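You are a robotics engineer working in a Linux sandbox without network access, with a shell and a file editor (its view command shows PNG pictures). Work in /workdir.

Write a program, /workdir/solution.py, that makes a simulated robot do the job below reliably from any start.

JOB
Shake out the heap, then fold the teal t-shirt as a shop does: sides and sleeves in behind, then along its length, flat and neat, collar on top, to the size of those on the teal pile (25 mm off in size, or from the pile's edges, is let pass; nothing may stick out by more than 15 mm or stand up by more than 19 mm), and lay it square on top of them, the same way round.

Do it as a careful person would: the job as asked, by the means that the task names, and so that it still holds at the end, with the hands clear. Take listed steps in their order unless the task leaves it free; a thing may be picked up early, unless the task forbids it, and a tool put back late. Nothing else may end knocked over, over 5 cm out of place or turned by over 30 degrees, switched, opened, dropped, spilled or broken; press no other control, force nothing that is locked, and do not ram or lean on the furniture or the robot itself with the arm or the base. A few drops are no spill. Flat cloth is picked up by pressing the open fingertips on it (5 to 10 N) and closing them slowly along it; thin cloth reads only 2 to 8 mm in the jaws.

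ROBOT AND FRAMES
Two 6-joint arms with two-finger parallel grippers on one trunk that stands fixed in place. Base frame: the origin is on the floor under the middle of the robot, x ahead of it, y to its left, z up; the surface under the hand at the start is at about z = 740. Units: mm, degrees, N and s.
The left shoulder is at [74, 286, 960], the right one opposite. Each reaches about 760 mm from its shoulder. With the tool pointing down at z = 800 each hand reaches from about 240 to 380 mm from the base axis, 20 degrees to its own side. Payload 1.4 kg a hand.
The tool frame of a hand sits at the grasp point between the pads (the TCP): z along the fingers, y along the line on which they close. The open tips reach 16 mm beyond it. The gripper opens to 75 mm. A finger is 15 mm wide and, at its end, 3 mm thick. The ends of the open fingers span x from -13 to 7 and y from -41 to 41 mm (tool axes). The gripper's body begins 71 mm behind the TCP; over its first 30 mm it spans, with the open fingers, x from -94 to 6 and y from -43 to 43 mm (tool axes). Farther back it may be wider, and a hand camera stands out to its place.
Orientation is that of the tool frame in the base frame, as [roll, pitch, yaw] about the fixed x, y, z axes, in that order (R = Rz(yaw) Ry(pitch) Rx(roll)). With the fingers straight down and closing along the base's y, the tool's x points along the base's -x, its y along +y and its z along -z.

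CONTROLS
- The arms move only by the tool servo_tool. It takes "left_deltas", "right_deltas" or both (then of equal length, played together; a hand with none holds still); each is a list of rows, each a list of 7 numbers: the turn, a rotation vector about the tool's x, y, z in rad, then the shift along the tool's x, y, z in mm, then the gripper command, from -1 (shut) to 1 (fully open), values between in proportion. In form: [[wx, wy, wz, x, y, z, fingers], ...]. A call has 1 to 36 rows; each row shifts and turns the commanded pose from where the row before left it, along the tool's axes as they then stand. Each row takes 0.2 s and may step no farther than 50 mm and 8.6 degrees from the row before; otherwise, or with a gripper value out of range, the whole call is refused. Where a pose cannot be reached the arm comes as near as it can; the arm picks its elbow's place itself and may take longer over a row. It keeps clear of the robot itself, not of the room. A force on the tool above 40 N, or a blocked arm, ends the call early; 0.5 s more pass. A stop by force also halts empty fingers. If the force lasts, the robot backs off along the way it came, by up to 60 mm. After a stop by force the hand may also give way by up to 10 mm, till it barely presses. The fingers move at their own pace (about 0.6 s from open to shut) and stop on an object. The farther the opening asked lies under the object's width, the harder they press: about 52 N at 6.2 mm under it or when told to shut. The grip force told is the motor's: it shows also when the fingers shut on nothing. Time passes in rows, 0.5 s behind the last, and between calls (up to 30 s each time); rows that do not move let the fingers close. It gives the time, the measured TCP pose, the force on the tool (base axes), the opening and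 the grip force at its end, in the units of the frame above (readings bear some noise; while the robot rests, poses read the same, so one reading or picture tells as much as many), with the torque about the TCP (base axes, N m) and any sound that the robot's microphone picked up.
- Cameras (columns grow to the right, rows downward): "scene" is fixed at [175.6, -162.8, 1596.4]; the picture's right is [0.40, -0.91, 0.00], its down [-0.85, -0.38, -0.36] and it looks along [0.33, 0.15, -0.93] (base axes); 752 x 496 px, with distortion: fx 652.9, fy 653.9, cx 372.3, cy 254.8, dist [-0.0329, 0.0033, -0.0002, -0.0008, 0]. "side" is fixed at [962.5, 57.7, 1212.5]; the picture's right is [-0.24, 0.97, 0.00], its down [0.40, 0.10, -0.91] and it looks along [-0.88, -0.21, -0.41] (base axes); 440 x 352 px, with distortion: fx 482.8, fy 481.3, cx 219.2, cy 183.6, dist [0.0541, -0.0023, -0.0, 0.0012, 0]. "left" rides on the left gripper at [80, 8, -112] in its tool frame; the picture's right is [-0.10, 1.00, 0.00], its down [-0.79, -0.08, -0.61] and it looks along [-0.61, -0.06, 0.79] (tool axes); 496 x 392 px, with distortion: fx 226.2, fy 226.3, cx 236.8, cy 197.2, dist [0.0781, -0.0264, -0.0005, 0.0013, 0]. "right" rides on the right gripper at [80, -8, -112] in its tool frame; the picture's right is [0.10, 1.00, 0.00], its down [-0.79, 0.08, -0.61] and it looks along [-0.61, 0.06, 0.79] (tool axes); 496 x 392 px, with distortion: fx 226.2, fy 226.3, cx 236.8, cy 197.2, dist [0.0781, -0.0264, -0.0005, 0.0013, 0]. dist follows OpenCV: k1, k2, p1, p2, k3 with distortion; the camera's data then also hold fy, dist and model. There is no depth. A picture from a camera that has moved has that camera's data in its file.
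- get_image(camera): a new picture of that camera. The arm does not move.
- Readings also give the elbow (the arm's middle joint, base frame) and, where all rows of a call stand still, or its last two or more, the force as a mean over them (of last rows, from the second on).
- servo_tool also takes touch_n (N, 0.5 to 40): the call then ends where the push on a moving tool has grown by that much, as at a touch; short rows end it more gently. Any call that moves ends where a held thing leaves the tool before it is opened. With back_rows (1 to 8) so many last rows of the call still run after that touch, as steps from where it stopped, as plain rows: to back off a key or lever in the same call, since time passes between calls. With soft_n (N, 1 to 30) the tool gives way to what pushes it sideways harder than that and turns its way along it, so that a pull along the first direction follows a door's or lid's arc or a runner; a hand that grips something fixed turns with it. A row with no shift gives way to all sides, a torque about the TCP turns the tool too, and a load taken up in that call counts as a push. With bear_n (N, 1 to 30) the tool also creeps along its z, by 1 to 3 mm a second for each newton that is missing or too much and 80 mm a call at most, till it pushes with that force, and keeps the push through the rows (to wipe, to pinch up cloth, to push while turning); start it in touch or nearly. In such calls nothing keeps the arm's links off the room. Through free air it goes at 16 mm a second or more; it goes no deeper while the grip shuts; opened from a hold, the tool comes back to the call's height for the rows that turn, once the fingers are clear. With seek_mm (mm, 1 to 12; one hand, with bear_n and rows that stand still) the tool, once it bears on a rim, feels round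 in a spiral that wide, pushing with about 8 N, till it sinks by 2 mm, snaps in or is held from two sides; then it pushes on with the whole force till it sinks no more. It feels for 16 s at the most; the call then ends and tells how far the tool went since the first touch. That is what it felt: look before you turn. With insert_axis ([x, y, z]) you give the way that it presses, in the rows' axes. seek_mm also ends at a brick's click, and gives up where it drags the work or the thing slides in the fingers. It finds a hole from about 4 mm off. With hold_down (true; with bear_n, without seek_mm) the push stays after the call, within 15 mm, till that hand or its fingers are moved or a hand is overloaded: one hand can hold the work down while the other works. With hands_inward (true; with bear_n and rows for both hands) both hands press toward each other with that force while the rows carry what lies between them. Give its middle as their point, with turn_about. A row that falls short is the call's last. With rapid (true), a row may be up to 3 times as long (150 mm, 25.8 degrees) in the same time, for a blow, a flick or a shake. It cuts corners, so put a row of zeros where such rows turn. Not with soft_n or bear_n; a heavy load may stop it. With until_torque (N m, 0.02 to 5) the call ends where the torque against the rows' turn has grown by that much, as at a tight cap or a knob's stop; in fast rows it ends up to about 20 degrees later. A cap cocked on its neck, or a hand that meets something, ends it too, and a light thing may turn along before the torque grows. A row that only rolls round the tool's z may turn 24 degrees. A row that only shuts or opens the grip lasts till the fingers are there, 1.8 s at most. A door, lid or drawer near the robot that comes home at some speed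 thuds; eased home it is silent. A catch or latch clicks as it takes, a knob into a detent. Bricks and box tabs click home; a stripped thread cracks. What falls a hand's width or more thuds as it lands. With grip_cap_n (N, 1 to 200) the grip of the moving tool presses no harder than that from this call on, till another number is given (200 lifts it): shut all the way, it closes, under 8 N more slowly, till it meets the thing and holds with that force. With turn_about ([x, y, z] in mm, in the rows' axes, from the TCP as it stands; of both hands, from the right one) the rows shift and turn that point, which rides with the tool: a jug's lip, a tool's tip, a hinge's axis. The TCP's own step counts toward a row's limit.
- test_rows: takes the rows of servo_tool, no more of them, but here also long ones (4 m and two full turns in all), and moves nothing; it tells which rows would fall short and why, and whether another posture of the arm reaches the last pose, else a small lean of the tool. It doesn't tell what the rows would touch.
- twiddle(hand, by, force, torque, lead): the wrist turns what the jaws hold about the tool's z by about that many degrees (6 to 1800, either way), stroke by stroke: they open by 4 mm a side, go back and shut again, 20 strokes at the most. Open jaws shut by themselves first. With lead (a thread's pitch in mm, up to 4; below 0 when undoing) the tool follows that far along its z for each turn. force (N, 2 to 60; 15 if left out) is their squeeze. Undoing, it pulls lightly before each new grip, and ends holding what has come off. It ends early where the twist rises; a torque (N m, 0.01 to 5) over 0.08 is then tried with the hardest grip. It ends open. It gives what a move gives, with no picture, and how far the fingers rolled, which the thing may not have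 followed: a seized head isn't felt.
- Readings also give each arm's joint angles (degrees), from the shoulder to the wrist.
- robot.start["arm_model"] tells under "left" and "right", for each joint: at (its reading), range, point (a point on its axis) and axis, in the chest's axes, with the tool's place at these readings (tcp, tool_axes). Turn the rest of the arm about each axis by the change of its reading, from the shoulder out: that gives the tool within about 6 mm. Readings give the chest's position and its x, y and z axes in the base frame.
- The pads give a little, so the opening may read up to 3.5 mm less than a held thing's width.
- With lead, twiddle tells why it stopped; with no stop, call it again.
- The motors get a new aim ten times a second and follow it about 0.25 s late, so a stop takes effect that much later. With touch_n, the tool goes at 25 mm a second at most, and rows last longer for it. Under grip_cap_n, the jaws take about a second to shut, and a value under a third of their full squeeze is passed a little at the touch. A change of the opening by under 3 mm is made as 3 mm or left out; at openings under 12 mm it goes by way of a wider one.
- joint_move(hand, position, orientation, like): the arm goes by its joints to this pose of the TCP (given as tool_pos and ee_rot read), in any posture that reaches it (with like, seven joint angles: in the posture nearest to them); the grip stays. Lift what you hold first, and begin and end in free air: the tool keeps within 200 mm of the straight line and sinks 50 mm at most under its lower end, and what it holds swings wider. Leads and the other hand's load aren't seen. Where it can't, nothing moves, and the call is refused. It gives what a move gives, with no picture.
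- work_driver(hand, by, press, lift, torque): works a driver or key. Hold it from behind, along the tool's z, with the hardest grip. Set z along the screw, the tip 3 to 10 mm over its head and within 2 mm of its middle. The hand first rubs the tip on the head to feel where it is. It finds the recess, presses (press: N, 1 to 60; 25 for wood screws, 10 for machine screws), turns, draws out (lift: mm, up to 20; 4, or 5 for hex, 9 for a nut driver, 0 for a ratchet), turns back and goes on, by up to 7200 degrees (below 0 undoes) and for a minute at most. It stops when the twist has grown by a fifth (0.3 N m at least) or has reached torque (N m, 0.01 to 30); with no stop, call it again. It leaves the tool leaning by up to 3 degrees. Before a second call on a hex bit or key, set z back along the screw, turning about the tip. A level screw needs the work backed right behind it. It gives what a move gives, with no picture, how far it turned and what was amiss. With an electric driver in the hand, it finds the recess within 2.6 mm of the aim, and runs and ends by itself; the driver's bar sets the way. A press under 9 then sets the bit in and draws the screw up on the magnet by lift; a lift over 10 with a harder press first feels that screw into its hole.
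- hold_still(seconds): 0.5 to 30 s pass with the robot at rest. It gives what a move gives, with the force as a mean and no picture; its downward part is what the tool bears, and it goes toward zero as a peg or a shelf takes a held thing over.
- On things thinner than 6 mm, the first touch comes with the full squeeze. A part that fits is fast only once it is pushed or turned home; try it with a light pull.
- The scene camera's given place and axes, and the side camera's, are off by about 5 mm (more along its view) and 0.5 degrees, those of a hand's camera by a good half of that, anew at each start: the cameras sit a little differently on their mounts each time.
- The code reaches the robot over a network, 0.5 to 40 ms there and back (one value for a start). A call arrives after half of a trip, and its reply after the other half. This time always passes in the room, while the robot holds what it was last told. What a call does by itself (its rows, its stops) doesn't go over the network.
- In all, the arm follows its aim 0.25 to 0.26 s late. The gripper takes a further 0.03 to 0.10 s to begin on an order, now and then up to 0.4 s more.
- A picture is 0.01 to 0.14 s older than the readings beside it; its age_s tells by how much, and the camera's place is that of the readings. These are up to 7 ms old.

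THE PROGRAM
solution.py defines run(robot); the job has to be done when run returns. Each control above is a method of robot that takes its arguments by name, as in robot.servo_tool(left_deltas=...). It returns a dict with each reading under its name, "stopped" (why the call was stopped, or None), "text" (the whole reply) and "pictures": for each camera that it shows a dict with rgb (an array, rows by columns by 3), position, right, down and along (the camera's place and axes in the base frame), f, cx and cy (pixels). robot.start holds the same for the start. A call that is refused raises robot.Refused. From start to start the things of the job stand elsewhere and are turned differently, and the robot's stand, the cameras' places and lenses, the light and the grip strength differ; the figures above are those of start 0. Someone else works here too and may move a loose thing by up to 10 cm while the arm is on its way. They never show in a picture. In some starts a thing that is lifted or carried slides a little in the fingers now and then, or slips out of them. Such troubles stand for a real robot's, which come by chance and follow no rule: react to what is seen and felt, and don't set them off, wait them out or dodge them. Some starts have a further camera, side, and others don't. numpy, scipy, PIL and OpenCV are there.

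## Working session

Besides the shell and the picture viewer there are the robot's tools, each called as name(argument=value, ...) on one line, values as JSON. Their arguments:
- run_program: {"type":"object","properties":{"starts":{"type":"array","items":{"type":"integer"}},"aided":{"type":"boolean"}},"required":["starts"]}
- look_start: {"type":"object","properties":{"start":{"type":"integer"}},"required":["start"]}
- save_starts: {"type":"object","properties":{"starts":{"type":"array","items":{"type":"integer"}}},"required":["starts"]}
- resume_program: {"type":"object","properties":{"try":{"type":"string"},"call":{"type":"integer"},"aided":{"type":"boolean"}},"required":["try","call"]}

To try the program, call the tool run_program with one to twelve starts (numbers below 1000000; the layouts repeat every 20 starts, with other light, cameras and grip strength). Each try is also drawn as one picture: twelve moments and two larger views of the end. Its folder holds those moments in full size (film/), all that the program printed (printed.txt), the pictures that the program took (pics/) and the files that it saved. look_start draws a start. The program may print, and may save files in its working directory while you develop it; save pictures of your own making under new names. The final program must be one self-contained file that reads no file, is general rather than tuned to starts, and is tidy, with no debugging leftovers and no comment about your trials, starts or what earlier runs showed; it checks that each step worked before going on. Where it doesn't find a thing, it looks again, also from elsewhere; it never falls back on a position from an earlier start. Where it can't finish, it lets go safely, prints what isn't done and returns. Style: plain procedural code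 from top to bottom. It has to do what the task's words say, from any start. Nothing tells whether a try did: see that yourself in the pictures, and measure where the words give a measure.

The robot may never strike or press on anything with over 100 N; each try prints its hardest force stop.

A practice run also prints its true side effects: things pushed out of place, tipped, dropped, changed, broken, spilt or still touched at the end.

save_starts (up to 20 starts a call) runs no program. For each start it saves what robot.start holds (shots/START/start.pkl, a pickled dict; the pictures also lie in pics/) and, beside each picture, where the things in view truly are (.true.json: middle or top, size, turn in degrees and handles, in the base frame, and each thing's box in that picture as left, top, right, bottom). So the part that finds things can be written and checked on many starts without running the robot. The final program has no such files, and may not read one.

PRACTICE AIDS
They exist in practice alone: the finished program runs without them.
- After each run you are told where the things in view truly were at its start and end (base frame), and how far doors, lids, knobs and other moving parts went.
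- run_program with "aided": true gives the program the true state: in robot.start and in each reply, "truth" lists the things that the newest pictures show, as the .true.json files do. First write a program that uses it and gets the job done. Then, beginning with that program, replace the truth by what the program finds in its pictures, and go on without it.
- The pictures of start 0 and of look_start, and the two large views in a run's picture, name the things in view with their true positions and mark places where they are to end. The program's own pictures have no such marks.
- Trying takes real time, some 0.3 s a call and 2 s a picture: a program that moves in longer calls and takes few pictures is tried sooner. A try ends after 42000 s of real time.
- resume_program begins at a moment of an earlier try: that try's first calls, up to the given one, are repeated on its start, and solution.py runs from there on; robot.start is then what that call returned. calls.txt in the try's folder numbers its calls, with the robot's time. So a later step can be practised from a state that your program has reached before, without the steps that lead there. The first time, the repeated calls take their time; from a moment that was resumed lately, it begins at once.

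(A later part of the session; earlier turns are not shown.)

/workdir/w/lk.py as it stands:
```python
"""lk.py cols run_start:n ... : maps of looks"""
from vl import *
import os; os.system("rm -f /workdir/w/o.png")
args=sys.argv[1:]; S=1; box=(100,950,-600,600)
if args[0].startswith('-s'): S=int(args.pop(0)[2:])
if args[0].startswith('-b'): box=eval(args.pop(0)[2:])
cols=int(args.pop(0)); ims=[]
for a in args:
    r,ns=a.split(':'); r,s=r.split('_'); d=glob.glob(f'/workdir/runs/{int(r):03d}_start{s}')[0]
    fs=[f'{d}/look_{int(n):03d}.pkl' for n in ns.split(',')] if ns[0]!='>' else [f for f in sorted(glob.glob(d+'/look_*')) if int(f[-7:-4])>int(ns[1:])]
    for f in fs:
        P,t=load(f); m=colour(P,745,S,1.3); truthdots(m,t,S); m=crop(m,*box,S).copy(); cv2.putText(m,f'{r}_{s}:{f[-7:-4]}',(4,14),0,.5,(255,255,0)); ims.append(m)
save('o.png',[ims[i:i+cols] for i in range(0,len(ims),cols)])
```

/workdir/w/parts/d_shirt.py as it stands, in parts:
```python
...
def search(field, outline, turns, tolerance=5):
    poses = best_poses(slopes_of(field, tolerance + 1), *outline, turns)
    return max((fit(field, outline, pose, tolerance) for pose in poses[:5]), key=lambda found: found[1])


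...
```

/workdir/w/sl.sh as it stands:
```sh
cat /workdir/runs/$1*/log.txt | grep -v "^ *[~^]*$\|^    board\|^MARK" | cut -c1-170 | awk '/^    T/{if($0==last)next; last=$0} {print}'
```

View /workdir/w/o.png

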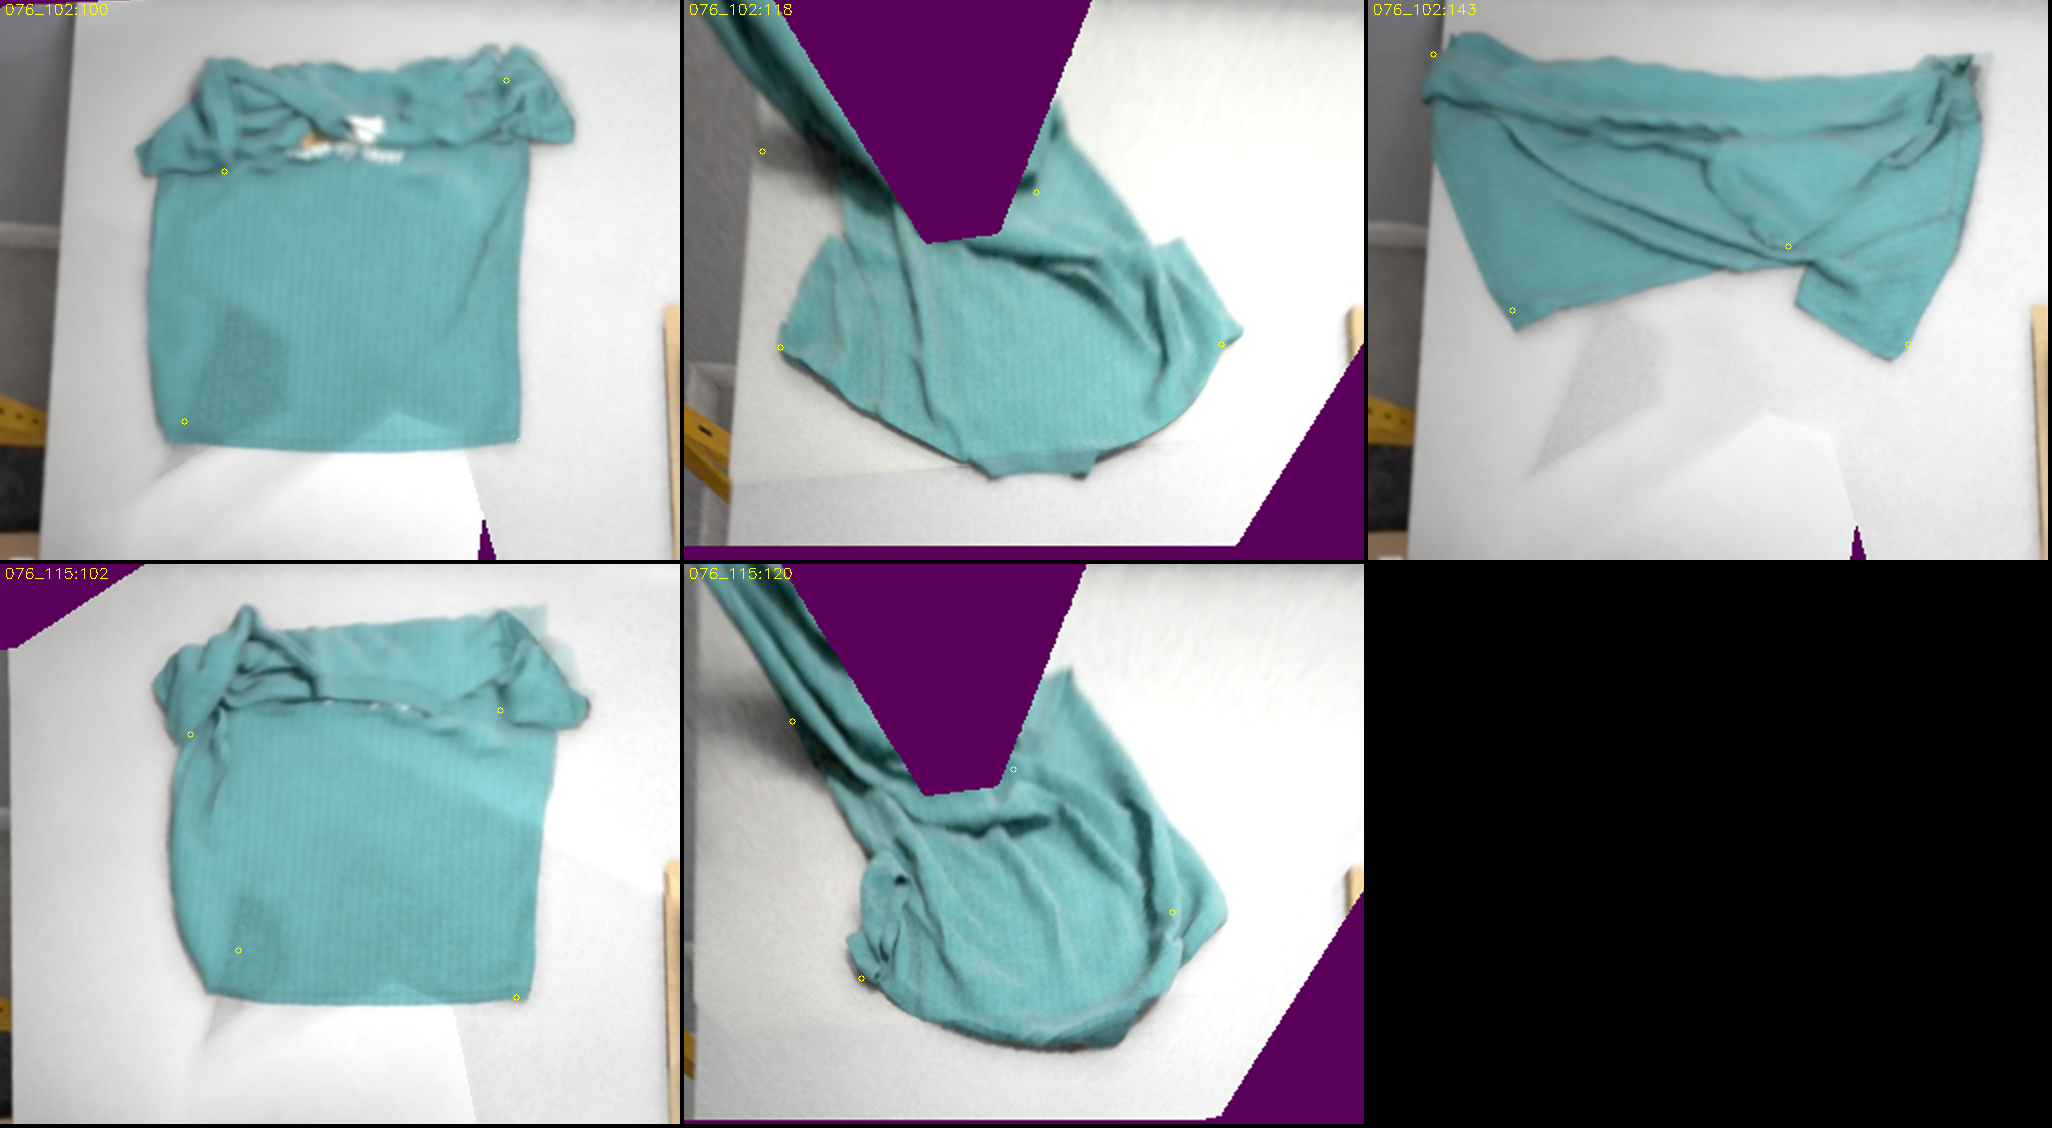

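```bash
cd /workdir; sh w/sl.sh 076_start102 | sed -n '/^#82/,/^#137/p' | cut -c1-150
```

```text
#82 85r 113.3s 1  |l 335,-77,762 e9,-6,24 F1,-0,10 w4.0 |r 617,-379,767 e14,2,29 F-1,0,7 w2.7
    T [[738, 360, 733], [441, 22, 758], [760, -399, 754], [313, 67, 741]] neck [450, -271, 742] open 0.63 top 770.0
#83 47r 116.7s 13R  |l 441,118,1423 e4,-7,-12 F0,-2,3 w3.8 |r 421,-245,1451 e0,2,-1 F-1,-0,-4 w2.5
    T [[458, 187, 832], [473, -253, 835], [403, -239, 1318], [431, 99, 1280]] neck [420, -72, 1355] open 0.11 top 1446.0
#84 10r 117.4s 1  |l 442,138,1426 e5,-8,-9 F2,-2,4 w3.8 |r 425,-262,1447 e4,5,-4 F0,2,0 w2.5
#85 7r 118.2s 1  |l 444,147,1425 e6,-17,-10 F1,-3,2 w3.9 |r 425,-275,1447 e4,11,-4 F1,2,1 w2.5
#86 7r 118.9s 1  |l 444,153,1423 e6,-22,-12 F1,-4,2 w3.9 |r 424,-282,1445 e3,15,-6 F-1,4,-3 w2.9
end 430.03131439397595
#87 41r 121.3s 8R  |l 445,155,1418 e8,-19,-18 F1,-5,2 w3.8 |r 420,-283,1444 e-0,13,-7 F-0,1,-1 w2.9
    T [[537, 138, 832], [486, -258, 827], [520, -242, 1325], [433, 152, 1270]] neck [419, -78, 1401] open 0.12 top 1439.0
lay 290 660 430.03131439397595
lay 820 280 430.03131439397595
#89 32r 123.0s 5  |l 276,142,1397 e1,-15,-9 F0,-2,-1 w3.8 |r 255,-286,1411 e-6,9,-2 F-1,2,2 w2.5
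    T [[294, 165, 804], [265, -252, 801], [307, -234, 1285], [271, 133, 1249]] neck [244, -83, 1378] open 0.11 top 1417.0
#90 57r 126.0s 11R  |l 801,150,1024 e-4,-18,1 F-10,1,-0 w3.8 |r 790,-270,1042 e-5,14,-0 F-9,2,-2 w2.5
    T [[419, 170, 742], [399, -246, 742], [838, -222, 896], [757, 136, 887]] neck [775, -73, 998] open 0.59 top 1034.0
#91 20r 127.2s 1  |l 804,165,1029 e-1,-3,6 F0,0,1 w41.7 |r 791,-280,1049 e-3,4,6 F-4,-0,-1 w41.5
#92 11r 127.9s 1  |l 806,166,1035 e1,-1,-17 F4,-1,-1 w41.7 |r 792,-284,1067 e-1,1,-5 F0,1,-1 w41.5
#93 5r 130.2s 8R  |l 334,262,1112 e-0,1,0 F-0,-1,0 w41.7 |r 335,-299,1110 e-2,1,-1 F-0,-0,2 w41.5
#94 3r 132.6s 9R  |l 468,168,1034 e-3,-1,0 F-2,0,0 w0.0 |r 350,-115,1104 e-2,-0,5 F0,-0,1 w0.0
#97 5r 136.3s 15R  |l 369,88,1202 e-0,-2,-3 F0,-2,1 w0.0 |r 442,-519,1092 e-2,1,4 F-3,1,-2 w0.0
#100 3r 138.5s 8R  |l 335,260,1112 e1,-1,1 F2,-1,2 w0.0 |r 336,-302,1113 e-1,-2,2 F2,-0,2 w0.0
LOOK 100
    T [[424, 171, 742], [399, -248, 742], [851, -232, 741], [737, 121, 770]] neck [791, -68, 768] open 0.64 top 796.0
corners [402.9 191.2] [ 402. -243.]
#101 3r 140.9s 8R  |l 415,186,831 e3,-0,7 F-0,-0,1 w48.4 |r 416,-239,829 e2,-3,5 F0,-1,2 w48.8
#102 4r 141.9s 2  |l 415,185,779 e4,-2,8 F-2,2,1 w48.4 |r 417,-238,777 e3,-2,5 F0,1,2 w48.8
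#103 14r 143.0s 3  |l 416,186,757 e11,-4,15 F-2,0,8 w48.4 |r 414,-237,758 e6,-2,14 F2,-0,8 w48.6
#104 85r 148.6s 1  |l 426,181,758 e22,-8,16 F0,-0,3 w4.6 |r 413,-234,758 e5,1,14 F1,1,8 w2.2
    T [[429, 172, 743], [399, -242, 751], [851, -232, 741], [736, 121, 770]] neck [791, -68, 768] open 0.63 top 796.0
#105 59r 152.7s 17R  |l 440,133,1495 e3,-3,-6 F-0,-0,1 w4.3 |r 418,-254,1513 e1,2,-5 F2,1,3 w2.2
    T [[455, 126, 1502], [445, -256, 1480], [501, -318, 987], [517, 207, 965]] neck [466, -80, 861] open 0.11 top 1523.0
#106 12r 153.6s 1  |l 448,144,1489 e11,-14,-12 F-1,-1,-4 w4.5 |r 421,-270,1512 e4,8,-6 F0,2,-1 w2.2
#107 11r 154.4s 1  |l 448,151,1489 e10,-21,-12 F2,-4,4 w4.5 |r 422,-279,1510 e5,13,-7 F2,4,4 w2.2
end 426.4667255526691
#108 38r 156.6s 8R  |l 458,148,1487 e21,-24,-14 F0,-2,-2 w4.3 |r 433,-275,1501 e16,16,-16 F0,2,-2 w2.2
    T [[473, 137, 1493], [460, -275, 1467], [427, -309, 976], [455, 230, 960]] neck [360, -39, 890] open 0.17 top 1509.0
lay 290 730 426.4667255526691
lay 820 280 426.4667255526691
#110 28r 158.5s 5  |l 278,140,1469 e3,-17,-5 F2,-2,2 w4.5 |r 258,-276,1476 e1,5,2 F-0,2,-0 w2.2
    T [[289, 131, 1475], [272, -281, 1459], [263, -338, 965], [293, 203, 930]] neck [226, -98, 842] open 0.12 top 1499.0
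#111 40r 161.6s 12R  |l 800,147,1022 e-5,-19,-1 F-4,-1,0 w4.3 |r 792,-268,1053 e-2,12,11 F-8,1,-2 w2.2
    T [[818, 141, 1019], [795, -267, 1012], [462, -270, 741], [517, 280, 741]] neck [351, -25, 743] open 0.64 top 1046.0
#112 23r 163.3s 6  |l 745,306,931 e-2,-8,-17 F7,-0,-1 w4.3 |r 719,-83,904 e-0,2,12 F-5,-2,-0 w2.2
    T [[763, 302, 920], [717, -86, 870], [505, -276, 745], [517, 280, 741]] neck [360, -30, 742] open 0.54 top 946.0
#113 12r 164.3s 1  |r 719,-82,902 e-0,2,9 F-5,-2,-0 w41.2
#114 12r 165.3s 2  |r 717,-86,952 e-1,-1,-11 F8,4,1 w41.2
    T [[762, 303, 921], [711, -40, 761], [520, -271, 745], [517, 280, 741]] neck [363, -32, 742] open 0.53 top 946.0
#115 28r 167.8s 9R  |r 133,47,1029 e-5,2,-0 F0,1,0 w0.0
#117 16r 169.2s 4R  |r 323,54,1035 e-3,-1,3 F-0,1,-0 w0.0
PEEK 118
shoulder [994.9 106.9 -62.4] 0.5555555555555556
#119 22r 170.9s 5R  |r 369,9,832 e2,1,7 F0,0,1 w52.4
#120 15r 171.8s 2  |r 368,10,781 e2,2,9 F-1,-2,2 w52.4
#121 14r 173.0s 3  |r 366,8,759 e5,5,18 F2,2,7 w52.4
    T [[762, 303, 922], [711, -40, 761], [520, -271, 745], [518, 280, 741]] neck [362, -32, 742] open 0.53 top 946.0
#122 7r 173.7s 1  |r 366,8,758 e7,7,22 F2,2,9 w52.4
#123 45r 179.3s 1  |r 366,7,759 e7,7,23 F-1,-2,9 w3.6
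#124 53r 182.7s 13R  |l 444,268,1382 e2,-1,-5 F-2,-0,-6 w4.2 |r 422,-288,1388 e-3,2,-6 F-1,1,-4 w3.4
    T [[459, 268, 1366], [530, 135, 1008], [454, -304, 992], [375, -184, 1062]] neck [434, -312, 1365] open 0.19 top 1380.0
#125 11r 183.5s 1  |l 442,290,1384 e1,-3,-3 F-2,-1,-4 w4.2 |r 427,-310,1386 e2,4,-8 F1,1,1 w3.4
#126 18r 184.3s 1  |l 443,312,1378 e4,-4,-7 F1,-0,2 w4.2 |r 427,-332,1388 e2,5,-7 F1,0,4 w3.4
#127 9r 185.1s 1R  |l 437,326,1386 e-3,-8,-0 F-2,-1,-4 w4.2 |r 427,-350,1388 e2,8,-7 F0,3,-4 w3.4
#128 11r 186.1s 2R  |l 440,334,1376 e5,-13,-5 F2,-2,3 w4.2 |r 427,-363,1387 e2,12,-8 F1,3,1 w3.4
    T [[459, 337, 1365], [534, 232, 1015], [467, -282, 1005], [403, -135, 1120]] neck [441, -386, 1361] open 0.18 top 1387.0
#129 10r 187.1s 1  |l 439,341,1377 e4,-17,-4 F0,-3,1 w4.0 |r 425,-373,1390 e0,15,-5 F1,4,2 w3.4
side 704.3401451141823
#130 47r 190.1s 12R  |l 450,336,1368 e13,-17,-12 F-1,-4,-2 w4.0 |r 428,-376,1387 e3,12,-8 F-1,2,-2 w3.4
    T [[466, 341, 1359], [710, 196, 1083], [644, -295, 1062], [474, -137, 1130]] neck [443, -398, 1361] open 0.39 top 1378.0
lay 290 595 704.3401451141823
lay 820 110 704.3401451141823
#132 31r 191.8s 5R  |l 275,335,1341 e3,-12,3 F1,-1,0 w4.0 |r 274,-363,1353 e5,7,-4 F1,1,3 w3.4
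    T [[291, 341, 1343], [292, 221, 972], [223, -289, 978], [216, -132, 1111]] neck [275, -389, 1332] open 0.18 top 1363.0
#133 48r 194.7s 11R  |l 804,337,858 e2,-12,1 F-2,-1,1 w3.9 |r 798,-364,878 e0,12,5 F-4,2,-0 w3.4
    T [[821, 341, 845], [560, 221, 742], [522, -274, 751], [644, -121, 747]] neck [796, -385, 848] open 0.5 top 866.0
#134 13r 195.6s 1  |l 803,344,858 e2,-6,0 F-3,-0,2 w40.9 |r 797,-372,879 e-0,3,6 F-2,1,1 w41.5
#135 10r 196.8s 3  |l 803,347,942 e1,-2,-5 F1,-1,-1 w40.9 |r 797,-373,954 e1,2,-9 F-2,-0,-0 w41.5
#136 5r 200.1s 14R  |l 335,262,1112 e1,0,1 F2,-0,2 w40.9 |r 340,-299,1112 e3,1,1 F2,1,2 w41.5
    T [[883, 319, 745], [563, 221, 742], [520, -275, 751], [643, -124, 747]] neck [870, -367, 763] open 0.56 top 779.0
#137 5r 202.5s 9R  |l 471,165,1037 e-0,-4,4 F2,0,1 w0.0 |r 349,-118,1102 e-3,-3,3 F-0,-2,-0 w0.0
```

```bash
cd /workdir; for d in runs/0[3-7]*; do n=$(grep -c "^side\|^inspect" $d/log.txt 2>/dev/null); [ "${n:-0}" -gt 0 ] && echo "== $d: $(grep "^side\|^inspect\|^LOOK\|^print\|Trouble:" $d/log.txt | sed 's/\(\.[0-9][0-9]\)[0-9]*/\1/g; s/\[[^]]*\]//g; s/a_motion.//' | tr '\n' ';' | cut -c1-330)"; done
```

```text
== runs/036_start25: LOOK 9;LOOK 34;LOOK 41;print 0.0;LOOK 95;inspect  0.40  0.73  0.0;Trouble: the shirt does not lie flat and face down;
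== runs/036_start32: LOOK 9;LOOK 34;LOOK 41;print 0.0;LOOK 96;inspect  0.83  0.55  0.02;Trouble: the shirt does not lie flat and face down;
== runs/037_start25: LOOK 9;LOOK 34;LOOK 41;print 0.0;LOOK 98;inspect  1.0  1.0;print 0.27;LOOK 120;inspect  0.91  1.0;print 0.0;LOOK 138;Trouble: an edge of the shirt is not where it should be;
== runs/037_start32: LOOK 9;LOOK 34;LOOK 41;print 0.0;LOOK 97;inspect  0.35  0.91;Trouble: the shirt does not lie flat and the right way up;
== runs/039_start25: LOOK 120;inspect  0.91  1.0;print 0.0;LOOK 136;LOOK 149;
== runs/046_start25: LOOK 120;inspect  0.91  1.0;print 0.0;LOOK 142;LOOK 163;
== runs/061_start25: LOOK 98;inspect  1.0  1.0;print 0.26;LOOK 126;inspect  1.0  1.0;print 0.0;Trouble: the right hand cannot reach ;
== runs/062_start25: LOOK 98;inspect  1.0  1.0;print 0.27;LOOK 120;inspect  1.0  0.93;print 0.0;Trouble: the sleeve does not lie flat;
== runs/063_start25: LOOK 98;inspect  1.0  1.0;print 0.27;LOOK 117;inspect  0.66  0.86;print 0.0;LOOK 140;
== runs/064_start25: LOOK 98;inspect  1.0  1.0;print 0.27;LOOK 119;inspect  1.0  1.0;print 0.0;LOOK 150;LOOK 191;LOOK 222;LOOK 234;LOOK 246;LOOK 258;LOOK 265;LOOK 304;LOOK 316;LOOK 328;
== runs/065_start32: LOOK 9;LOOK 34;LOOK 41;print 0.0;side 558.52;side 558.70;side 547.41;LOOK 137;inspect  0.57  0.82;print 0.32;LOOK 157;inspect  0.74  0.82;print 0.0;LOOK 188;LOOK 229;Trouble: an edge of the shirt is not where it should be;
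== runs/066_start40: LOOK 9;LOOK 34;LOOK 41;side 570.62;side 583.09;LOOK 99;inspect  0.72  0.86;print 0.19;LOOK 121;inspect  0.72  0.6;print 0.05;LOOK 144;inspect  0.52  0.53;Trouble: the shirt does not lie spread out;
== runs/066_start53: LOOK 9;LOOK 34;LOOK 46;LOOK 53;side 612.49;side 615.82;LOOK 112;inspect  0.81  0.66;print 0.27;LOOK 137;inspect  0.83  0.82;print 0.0;LOOK 160;inspect  0.59  0.6;Trouble: the shirt does not lie spread out;
== runs/067_start46: LOOK 9;LOOK 34;LOOK 41;side 610.10;side 623.38;LOOK 101;inspect  1.0  0.8;print 0.33;Trouble: stopped in row 5 (left hand): the arm was blocked; the commanded pose is now the measured one;
== runs/067_start58: LOOK 9;LOOK 34;LOOK 46;LOOK 58;LOOK 70;LOOK 77;side 602.57;side 605.83;LOOK 138;inspect  0.76  0.68;print 0.17;LOOK 160;inspect  1.0  0.93;print 0.0;LOOK 179;LOOK 194;Trouble: the sides are not folded in neatly;
== runs/069_start46: LOOK 9;LOOK 34;LOOK 41;side 618.74;side 619.15;LOOK 101;inspect  0.93  0.91;print 0.24;LOOK 122;inspect  1.0  0.88;print 0.0;LOOK 143;inspect  0.93  0.77;print 0.05;LOOK 164;inspect  1.0  0.75;print 0.0;LOOK 186;inspect  0.84  0.64;print 0.05;LOOK 207;inspect  0.89  0.62;print 0.0;LOOK 229;inspect  0.76  0.66;print 0.0;LOOK 252;
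== runs/069_start58: LOOK 9;LOOK 34;LOOK 46;LOOK 53;side 607.15;side 610.61;LOOK 112;inspect  0.66  0.84;print 0.34;LOOK 134;inspect  0.76  0.75;print 0.0;LOOK 156;inspect  1.0  0.66;print 0.03;LOOK 178;inspect  0.57  0.55;Trouble: the shirt does not lie flat;
== runs/070_start46: LOOK 101;inspect  0.94  0.88;print 0.24;LOOK 120;inspect  1.0  0.91;print 0.0;LOOK 138;LOOK 153;Trouble: the left hand cannot reach ;
== runs/072_start92: LOOK 9;LOOK 34;LOOK 46;LOOK 53;side 514.28;side 518.93;LOOK 107;inspect  0.47  0.71;Trouble: the shirt does not lie flat;
== runs/074_start86: LOOK 9;LOOK 34;LOOK 41;side 569.45;LOOK 121;inspect  1.0  0.68;Trouble: the shirt does not lie flat;
== runs/074_start97: LOOK 9;LOOK 34;LOOK 41;side 545.19;LOOK 120;inspect  1.0  0.55;Trouble: the shirt does not lie flat;
== runs/075_start86: LOOK 9;LOOK 34;LOOK 41;side 583.79;LOOK 121;inspect  1.0  0.55;Trouble: the shirt does not lie flat;
== runs/075_start97: LOOK 9;LOOK 34;LOOK 41;side 570.03;LOOK 120;inspect  1.0  0.48;Trouble: the shirt does not lie flat;
== runs/076_start102: LOOK 9;LOOK 34;LOOK 41;LOOK 100;side 704.34;LOOK 143;inspect  0.69  0.68;Trouble: the shirt does not lie flat;
```

```bash
cd /workdir; python3 w/lk.py -s1 -b250,950,-560,400 5 '037_25:98' '037_32:97' '065_32:137' '066_40:99' '066_53:112' '067_46:101' '067_58:138' '069_46:101' '069_58:112' '072_92:107' '064_25:119' '065_32:157' '066_40:121' '066_53:137' '067_58:160' '069_46:122,143,164' '069_58:134,156' '070_46:120,138' '067_58:179' '064_25:150' '065_32:188' 2>&1 | tail -3
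```

```text
(no output)
```

View /workdir/w/o.png

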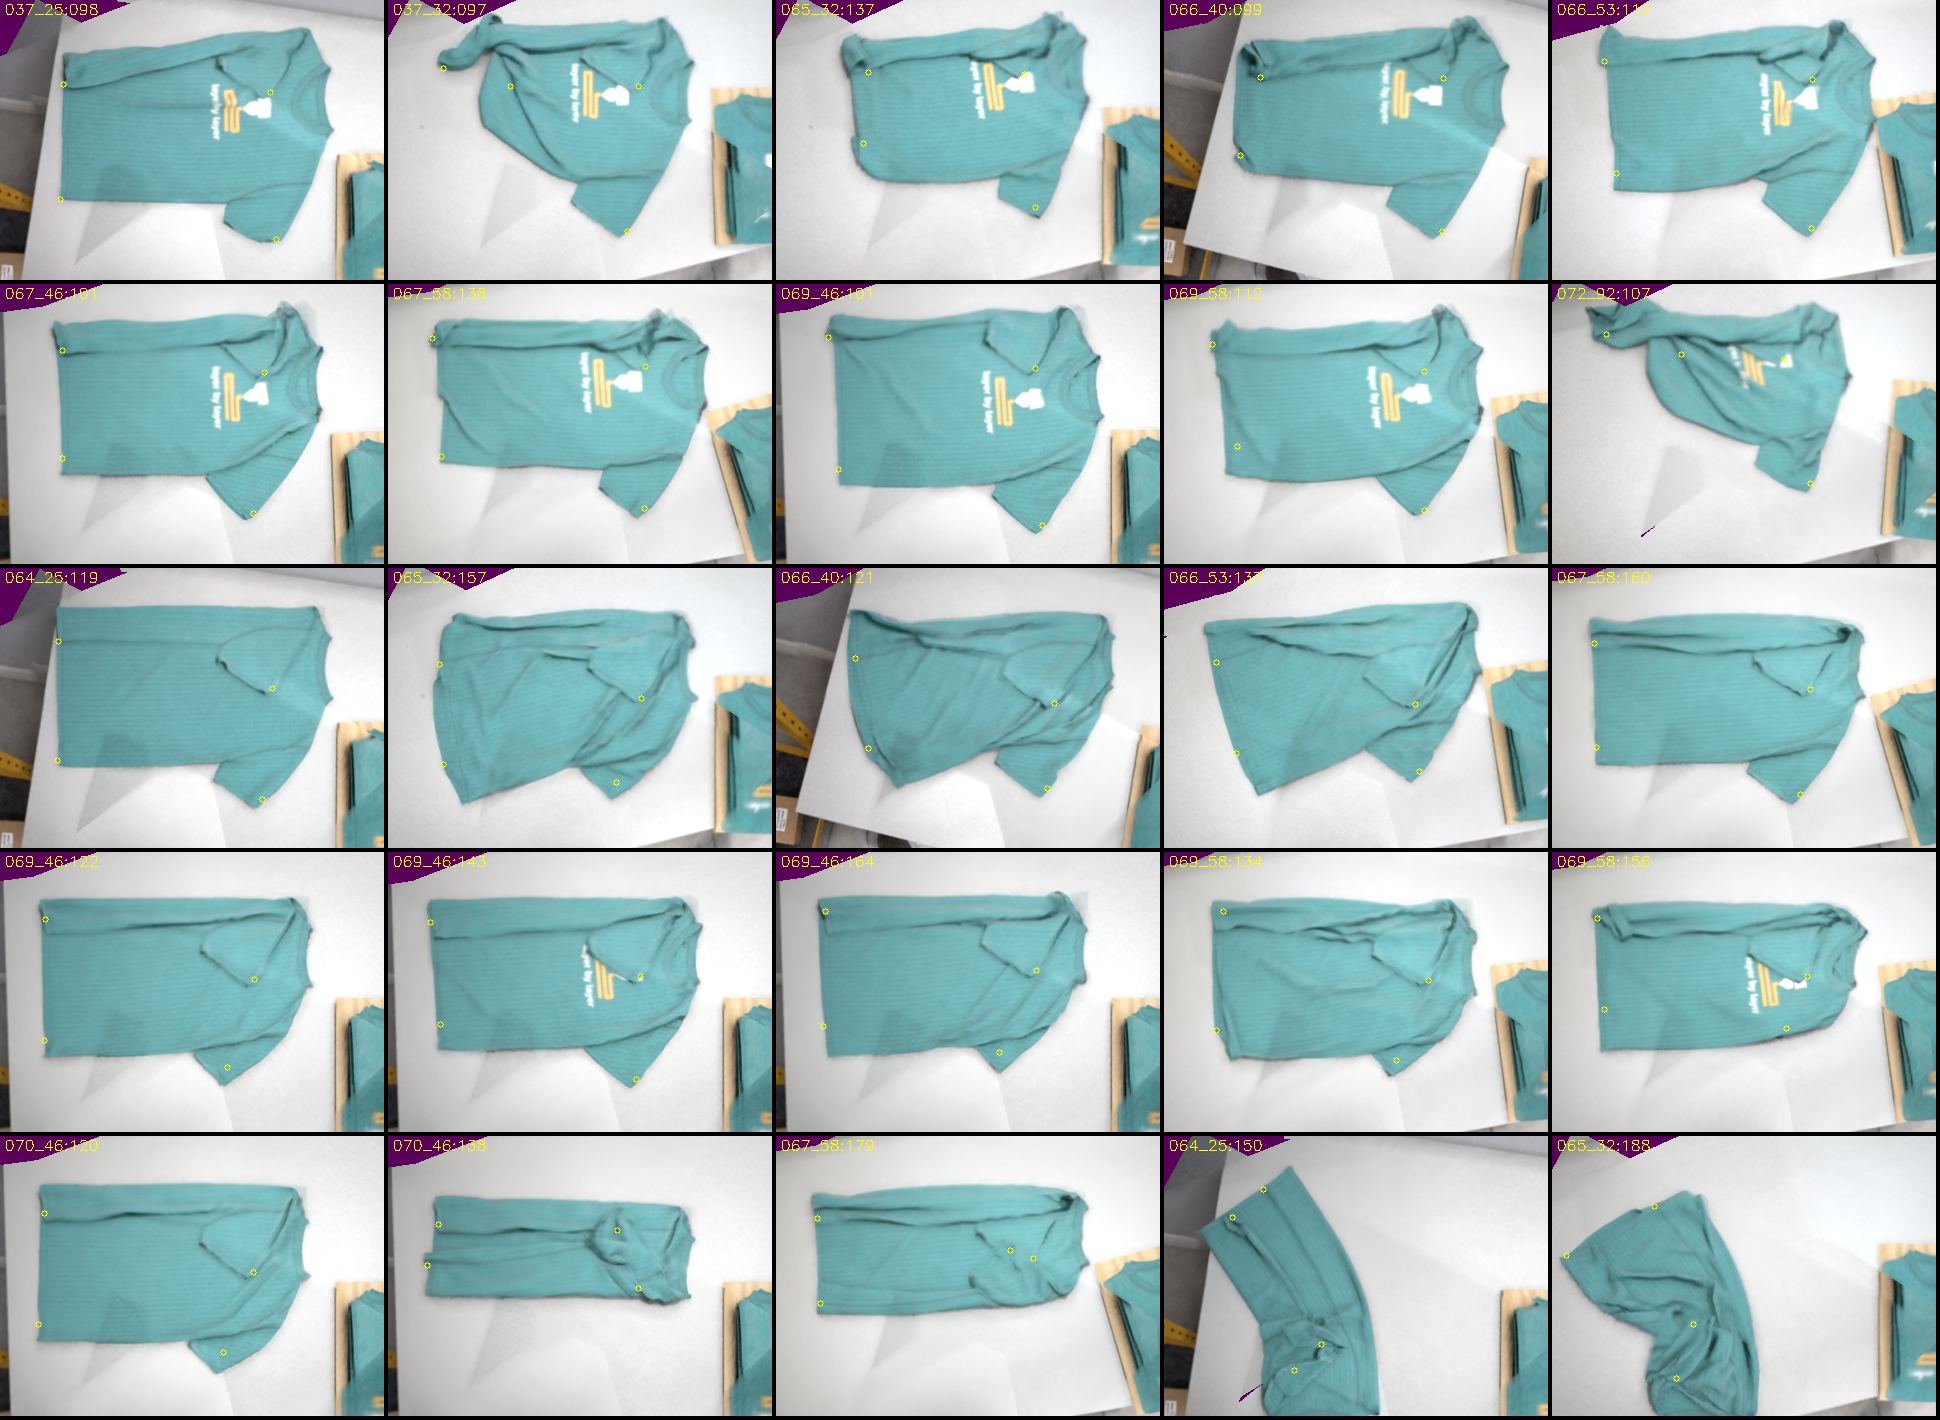

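```bash
cd /workdir; cat > /tmp/g.py <<'E'
import re,glob,numpy as np
for d in sorted(glob.glob('/workdir/runs/0[67]*')+glob.glob('/workdir/runs/037*')):
    try: L=open(d+'/log.txt').read().split('\n')
    except: continue
    hand=T=None; 
    for i,l in enumerate(L):
        m=re.search(r'\|l (-?\d+),(-?\d+),(\d+) .* w([\d.]+) \|r (-?\d+),(-?\d+),(\d+) .* w([\d.]+)',l)
        if m: hand=np.array(m.groups(),float)
        if l.startswith('    T') and hand is not None:
            T=np.array(re.findall(r'-?\d+',l)[:15],float).reshape(5,3)
            if hand[3]<9 and hand[3]>.5 and hand[7]>.5 and hand[7]<9 and hand[1]-hand[5]>720 and hand[0]<330 and hand[2]>1150:
                print(d[-12:],'gap',hand[1]-hand[5],'w',hand[3],hand[7],'H0-l',T[0]-hand[:3],'H1-l',T[1]-hand[:3],'S2-r',T[2]-hand[4:7],'S3-l',T[3]-hand[:3])
E
python3 /tmp/g.py; for r in 065_32 066_40 066_53 067_46 067_58 069_46 069_58 072_92 073_32 073_81 074_86 074_97; do echo $r $(ls runs/${r/_/_start}/look_* | sed 's/.*look_//;s/.pkl//'); done; grep -n -A32 "^def take_one_side\|^def open_shirt\|^def take_side" w/parts_I/d_shirt.py | head -70
```

```text
/037_start25 gap 733.0 w 4.0 2.9 H0-l [ 20.   2. -23.] H1-l [ -21. -290. -329.] S2-r [ 1. -7. 18.] S3-l [  15. -256. -479.]
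/037_start32 gap 735.0 w 6.4 2.9 H0-l [  7.  -6. -22.] H1-l [ -21. -273. -305.] S2-r [-7.  0.  6.] S3-l [  -1. -223. -444.]
/065_start32 gap 779.0 w 3.2 2.5 H0-l [ 16.   7. -22.] H1-l [ -15. -314. -317.] S2-r [-15.   0.   4.] S3-l [ -33. -236. -436.]
/066_start40 gap 759.0 w 3.1 3.1 H0-l [ -1.  -3. -11.] H1-l [ -58. -323. -305.] S2-r [-11.  -5.  -4.] S3-l [ -33. -270. -438.]
/066_start53 gap 777.0 w 2.9 3.1 H0-l [ 4.  0. -2.] H1-l [ -59. -319. -287.] S2-r [13.  3.  7.] S3-l [ -81. -267. -455.]
/067_start46 gap 761.0 w 3.1 2.7 H0-l [ 18.   3. -23.] H1-l [  35. -290. -295.] S2-r [ 7.  2. 15.] S3-l [ -27. -275. -491.]
/067_start58 gap 775.0 w 3.8 2.8 H0-l [17.  8. -7.] H1-l [ -14. -298. -296.] S2-r [19. 10. -8.] S3-l [ -79. -259. -465.]
/069_start46 gap 783.0 w 2.3 2.7 H0-l [ 16.   8. -31.] H1-l [   4. -324. -313.] S2-r [ 9.  2. 16.] S3-l [ -65. -277. -463.]
/069_start58 gap 780.0 w 3.5 2.9 H0-l [13.  8.  0.] H1-l [ -38. -315. -298.] S2-r [15. 10. -2.] S3-l [ -42. -268. -469.]
/072_start92 gap 741.0 w 6.2 2.2 H0-l [ 26.  -3. -17.] H1-l [  -3. -260. -274.] S2-r [-2.  0.  3.] S3-l [  25. -199. -416.]
/073_start32 gap 766.0 w 3.8 2.3 H0-l [16. -4. -6.] H1-l [   1. -286. -298.] S2-r [-12.  -1.   6.] S3-l [  11. -155. -270.]
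/073_start81 gap 767.0 w 2.5 3.8 H0-l [ -38. -769.   20.] H1-l [   2. -473. -298.] S2-r [  6. 772. -12.] S3-l [ -27. -553. -451.]
/073_start81 gap 758.0 w 4.1 3.4 H0-l [ 3. -1. -6.] H1-l [ -63. -325. -287.] S2-r [ -6.   8. -17.] S3-l [ -12. -236. -461.]
/074_start86 gap 754.0 w 3.5 2.8 H0-l [  3.  -4. -21.] H1-l [ -29. -309. -311.] S2-r [10.  2. 15.] S3-l [  -3. -269. -479.]
/074_start97 gap 757.0 w 4.8 3.1 H0-l [ -8.   0. -11.] H1-l [ -10. -320. -327.] S2-r [  3.   1. -16.] S3-l [  11. -243. -439.]
/075_start86 gap 759.0 w 3.1 3.1 H0-l [  3.  -4. -27.] H1-l [ -51. -317. -308.] S2-r [12.  2. 15.] S3-l [ -62. -267. -474.]
/075_start97 gap 762.0 w 2.9 3.1 H0-l [-11.  -2. -15.] H1-l [ -23. -330. -328.] S2-r [  2.   0. -20.] S3-l [   8. -258. -436.]
076_start102 gap 754.0 w 4.0 3.6 H0-l [20.  1. -8.] H1-l [ -65. -304. -309.] S2-r [21.  9.  4.] S3-l [ -20. -263. -474.]
076_start115 gap 770.0 w 3.4 3.2 H0-l [22.  1.  3.] H1-l [ -43. -323. -303.] S2-r [ -2.   7. -27.] S3-l [ -22. -280. -449.]
065_32 009 034 041 054 062 081 104 137 157 188 203 229
066_40 009 034 041 054 076 099 121 144
066_53 009 034 046 053 066 089 112 137 160
067_46 009 034 041 054 077 101
067_58 009 034 046 058 070 077 090 114 138 160 179 194
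069_46 009 034 041 054 078 101 122 143 164 186 207 229 252
069_58 009 034 046 053 066 089 112 134 156 178
072_92 009 034 046 053 067 087 107
073_32 009 034 041 055 077 101
073_81 009 034 041 054 062 081 102 127 140 162 174 187 207 230
074_86 009 034 041 054 076 099 121
074_97 009 034 041 054 076 099 120
208:def take_one_side():
209-    """Regrips till the hands hold a shoulder and the hem's corner on the same side."""
210-    middle = max(y for y in range(-200, 31, 5) if on_table((740, y + 375), 0))
211-    for attempt in range(10):
212-        if "right" not in holding:
213-            hand_over()
214-        length = shake_out(middle)
215-        print("diagonal", length)
216-        if length < 735:   # not yet a sleeve and the opposite corner
217-            let_go(["left" if length > 600 and attempt % 3 < 2 else "right"])
218-            continue
219-        shake(HANDS, (-130, 0, 0))
220-        lay_away(middle, length, 490, 740, 75)
221-        let_go(["right"])
222-        pose, share = search(cloth_on_table(peek("right", (400, middle - 90)))[0], TOP_PIECE, range(-63, -26, 3), 14)
223-        print("sleeve", pose, share)
224-        if share > 0.55:
225-            pinch({"right": placed((-208, -598), pose)}, {"right": pose[2]})
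226-            return
227-    raise Trouble("the shirt would not open")
228-
229-
230-# ---------------------------------------------------------------- folding
231-
232-def spread_out():
233-    """Shakes the shirt by a shoulder and a corner of the hem, and lays it out."""
234-    middle = world["bed"][1] - 305
235-    length = hold_up(middle, 530, 630, 20)
236-    print("side", length)
237-    shake(HANDS, (-130, 0, 0))
238-    length = pull_taut()
239-    print("side", length)
240-    lay_away(middle, length, 595, 820, 110)
```

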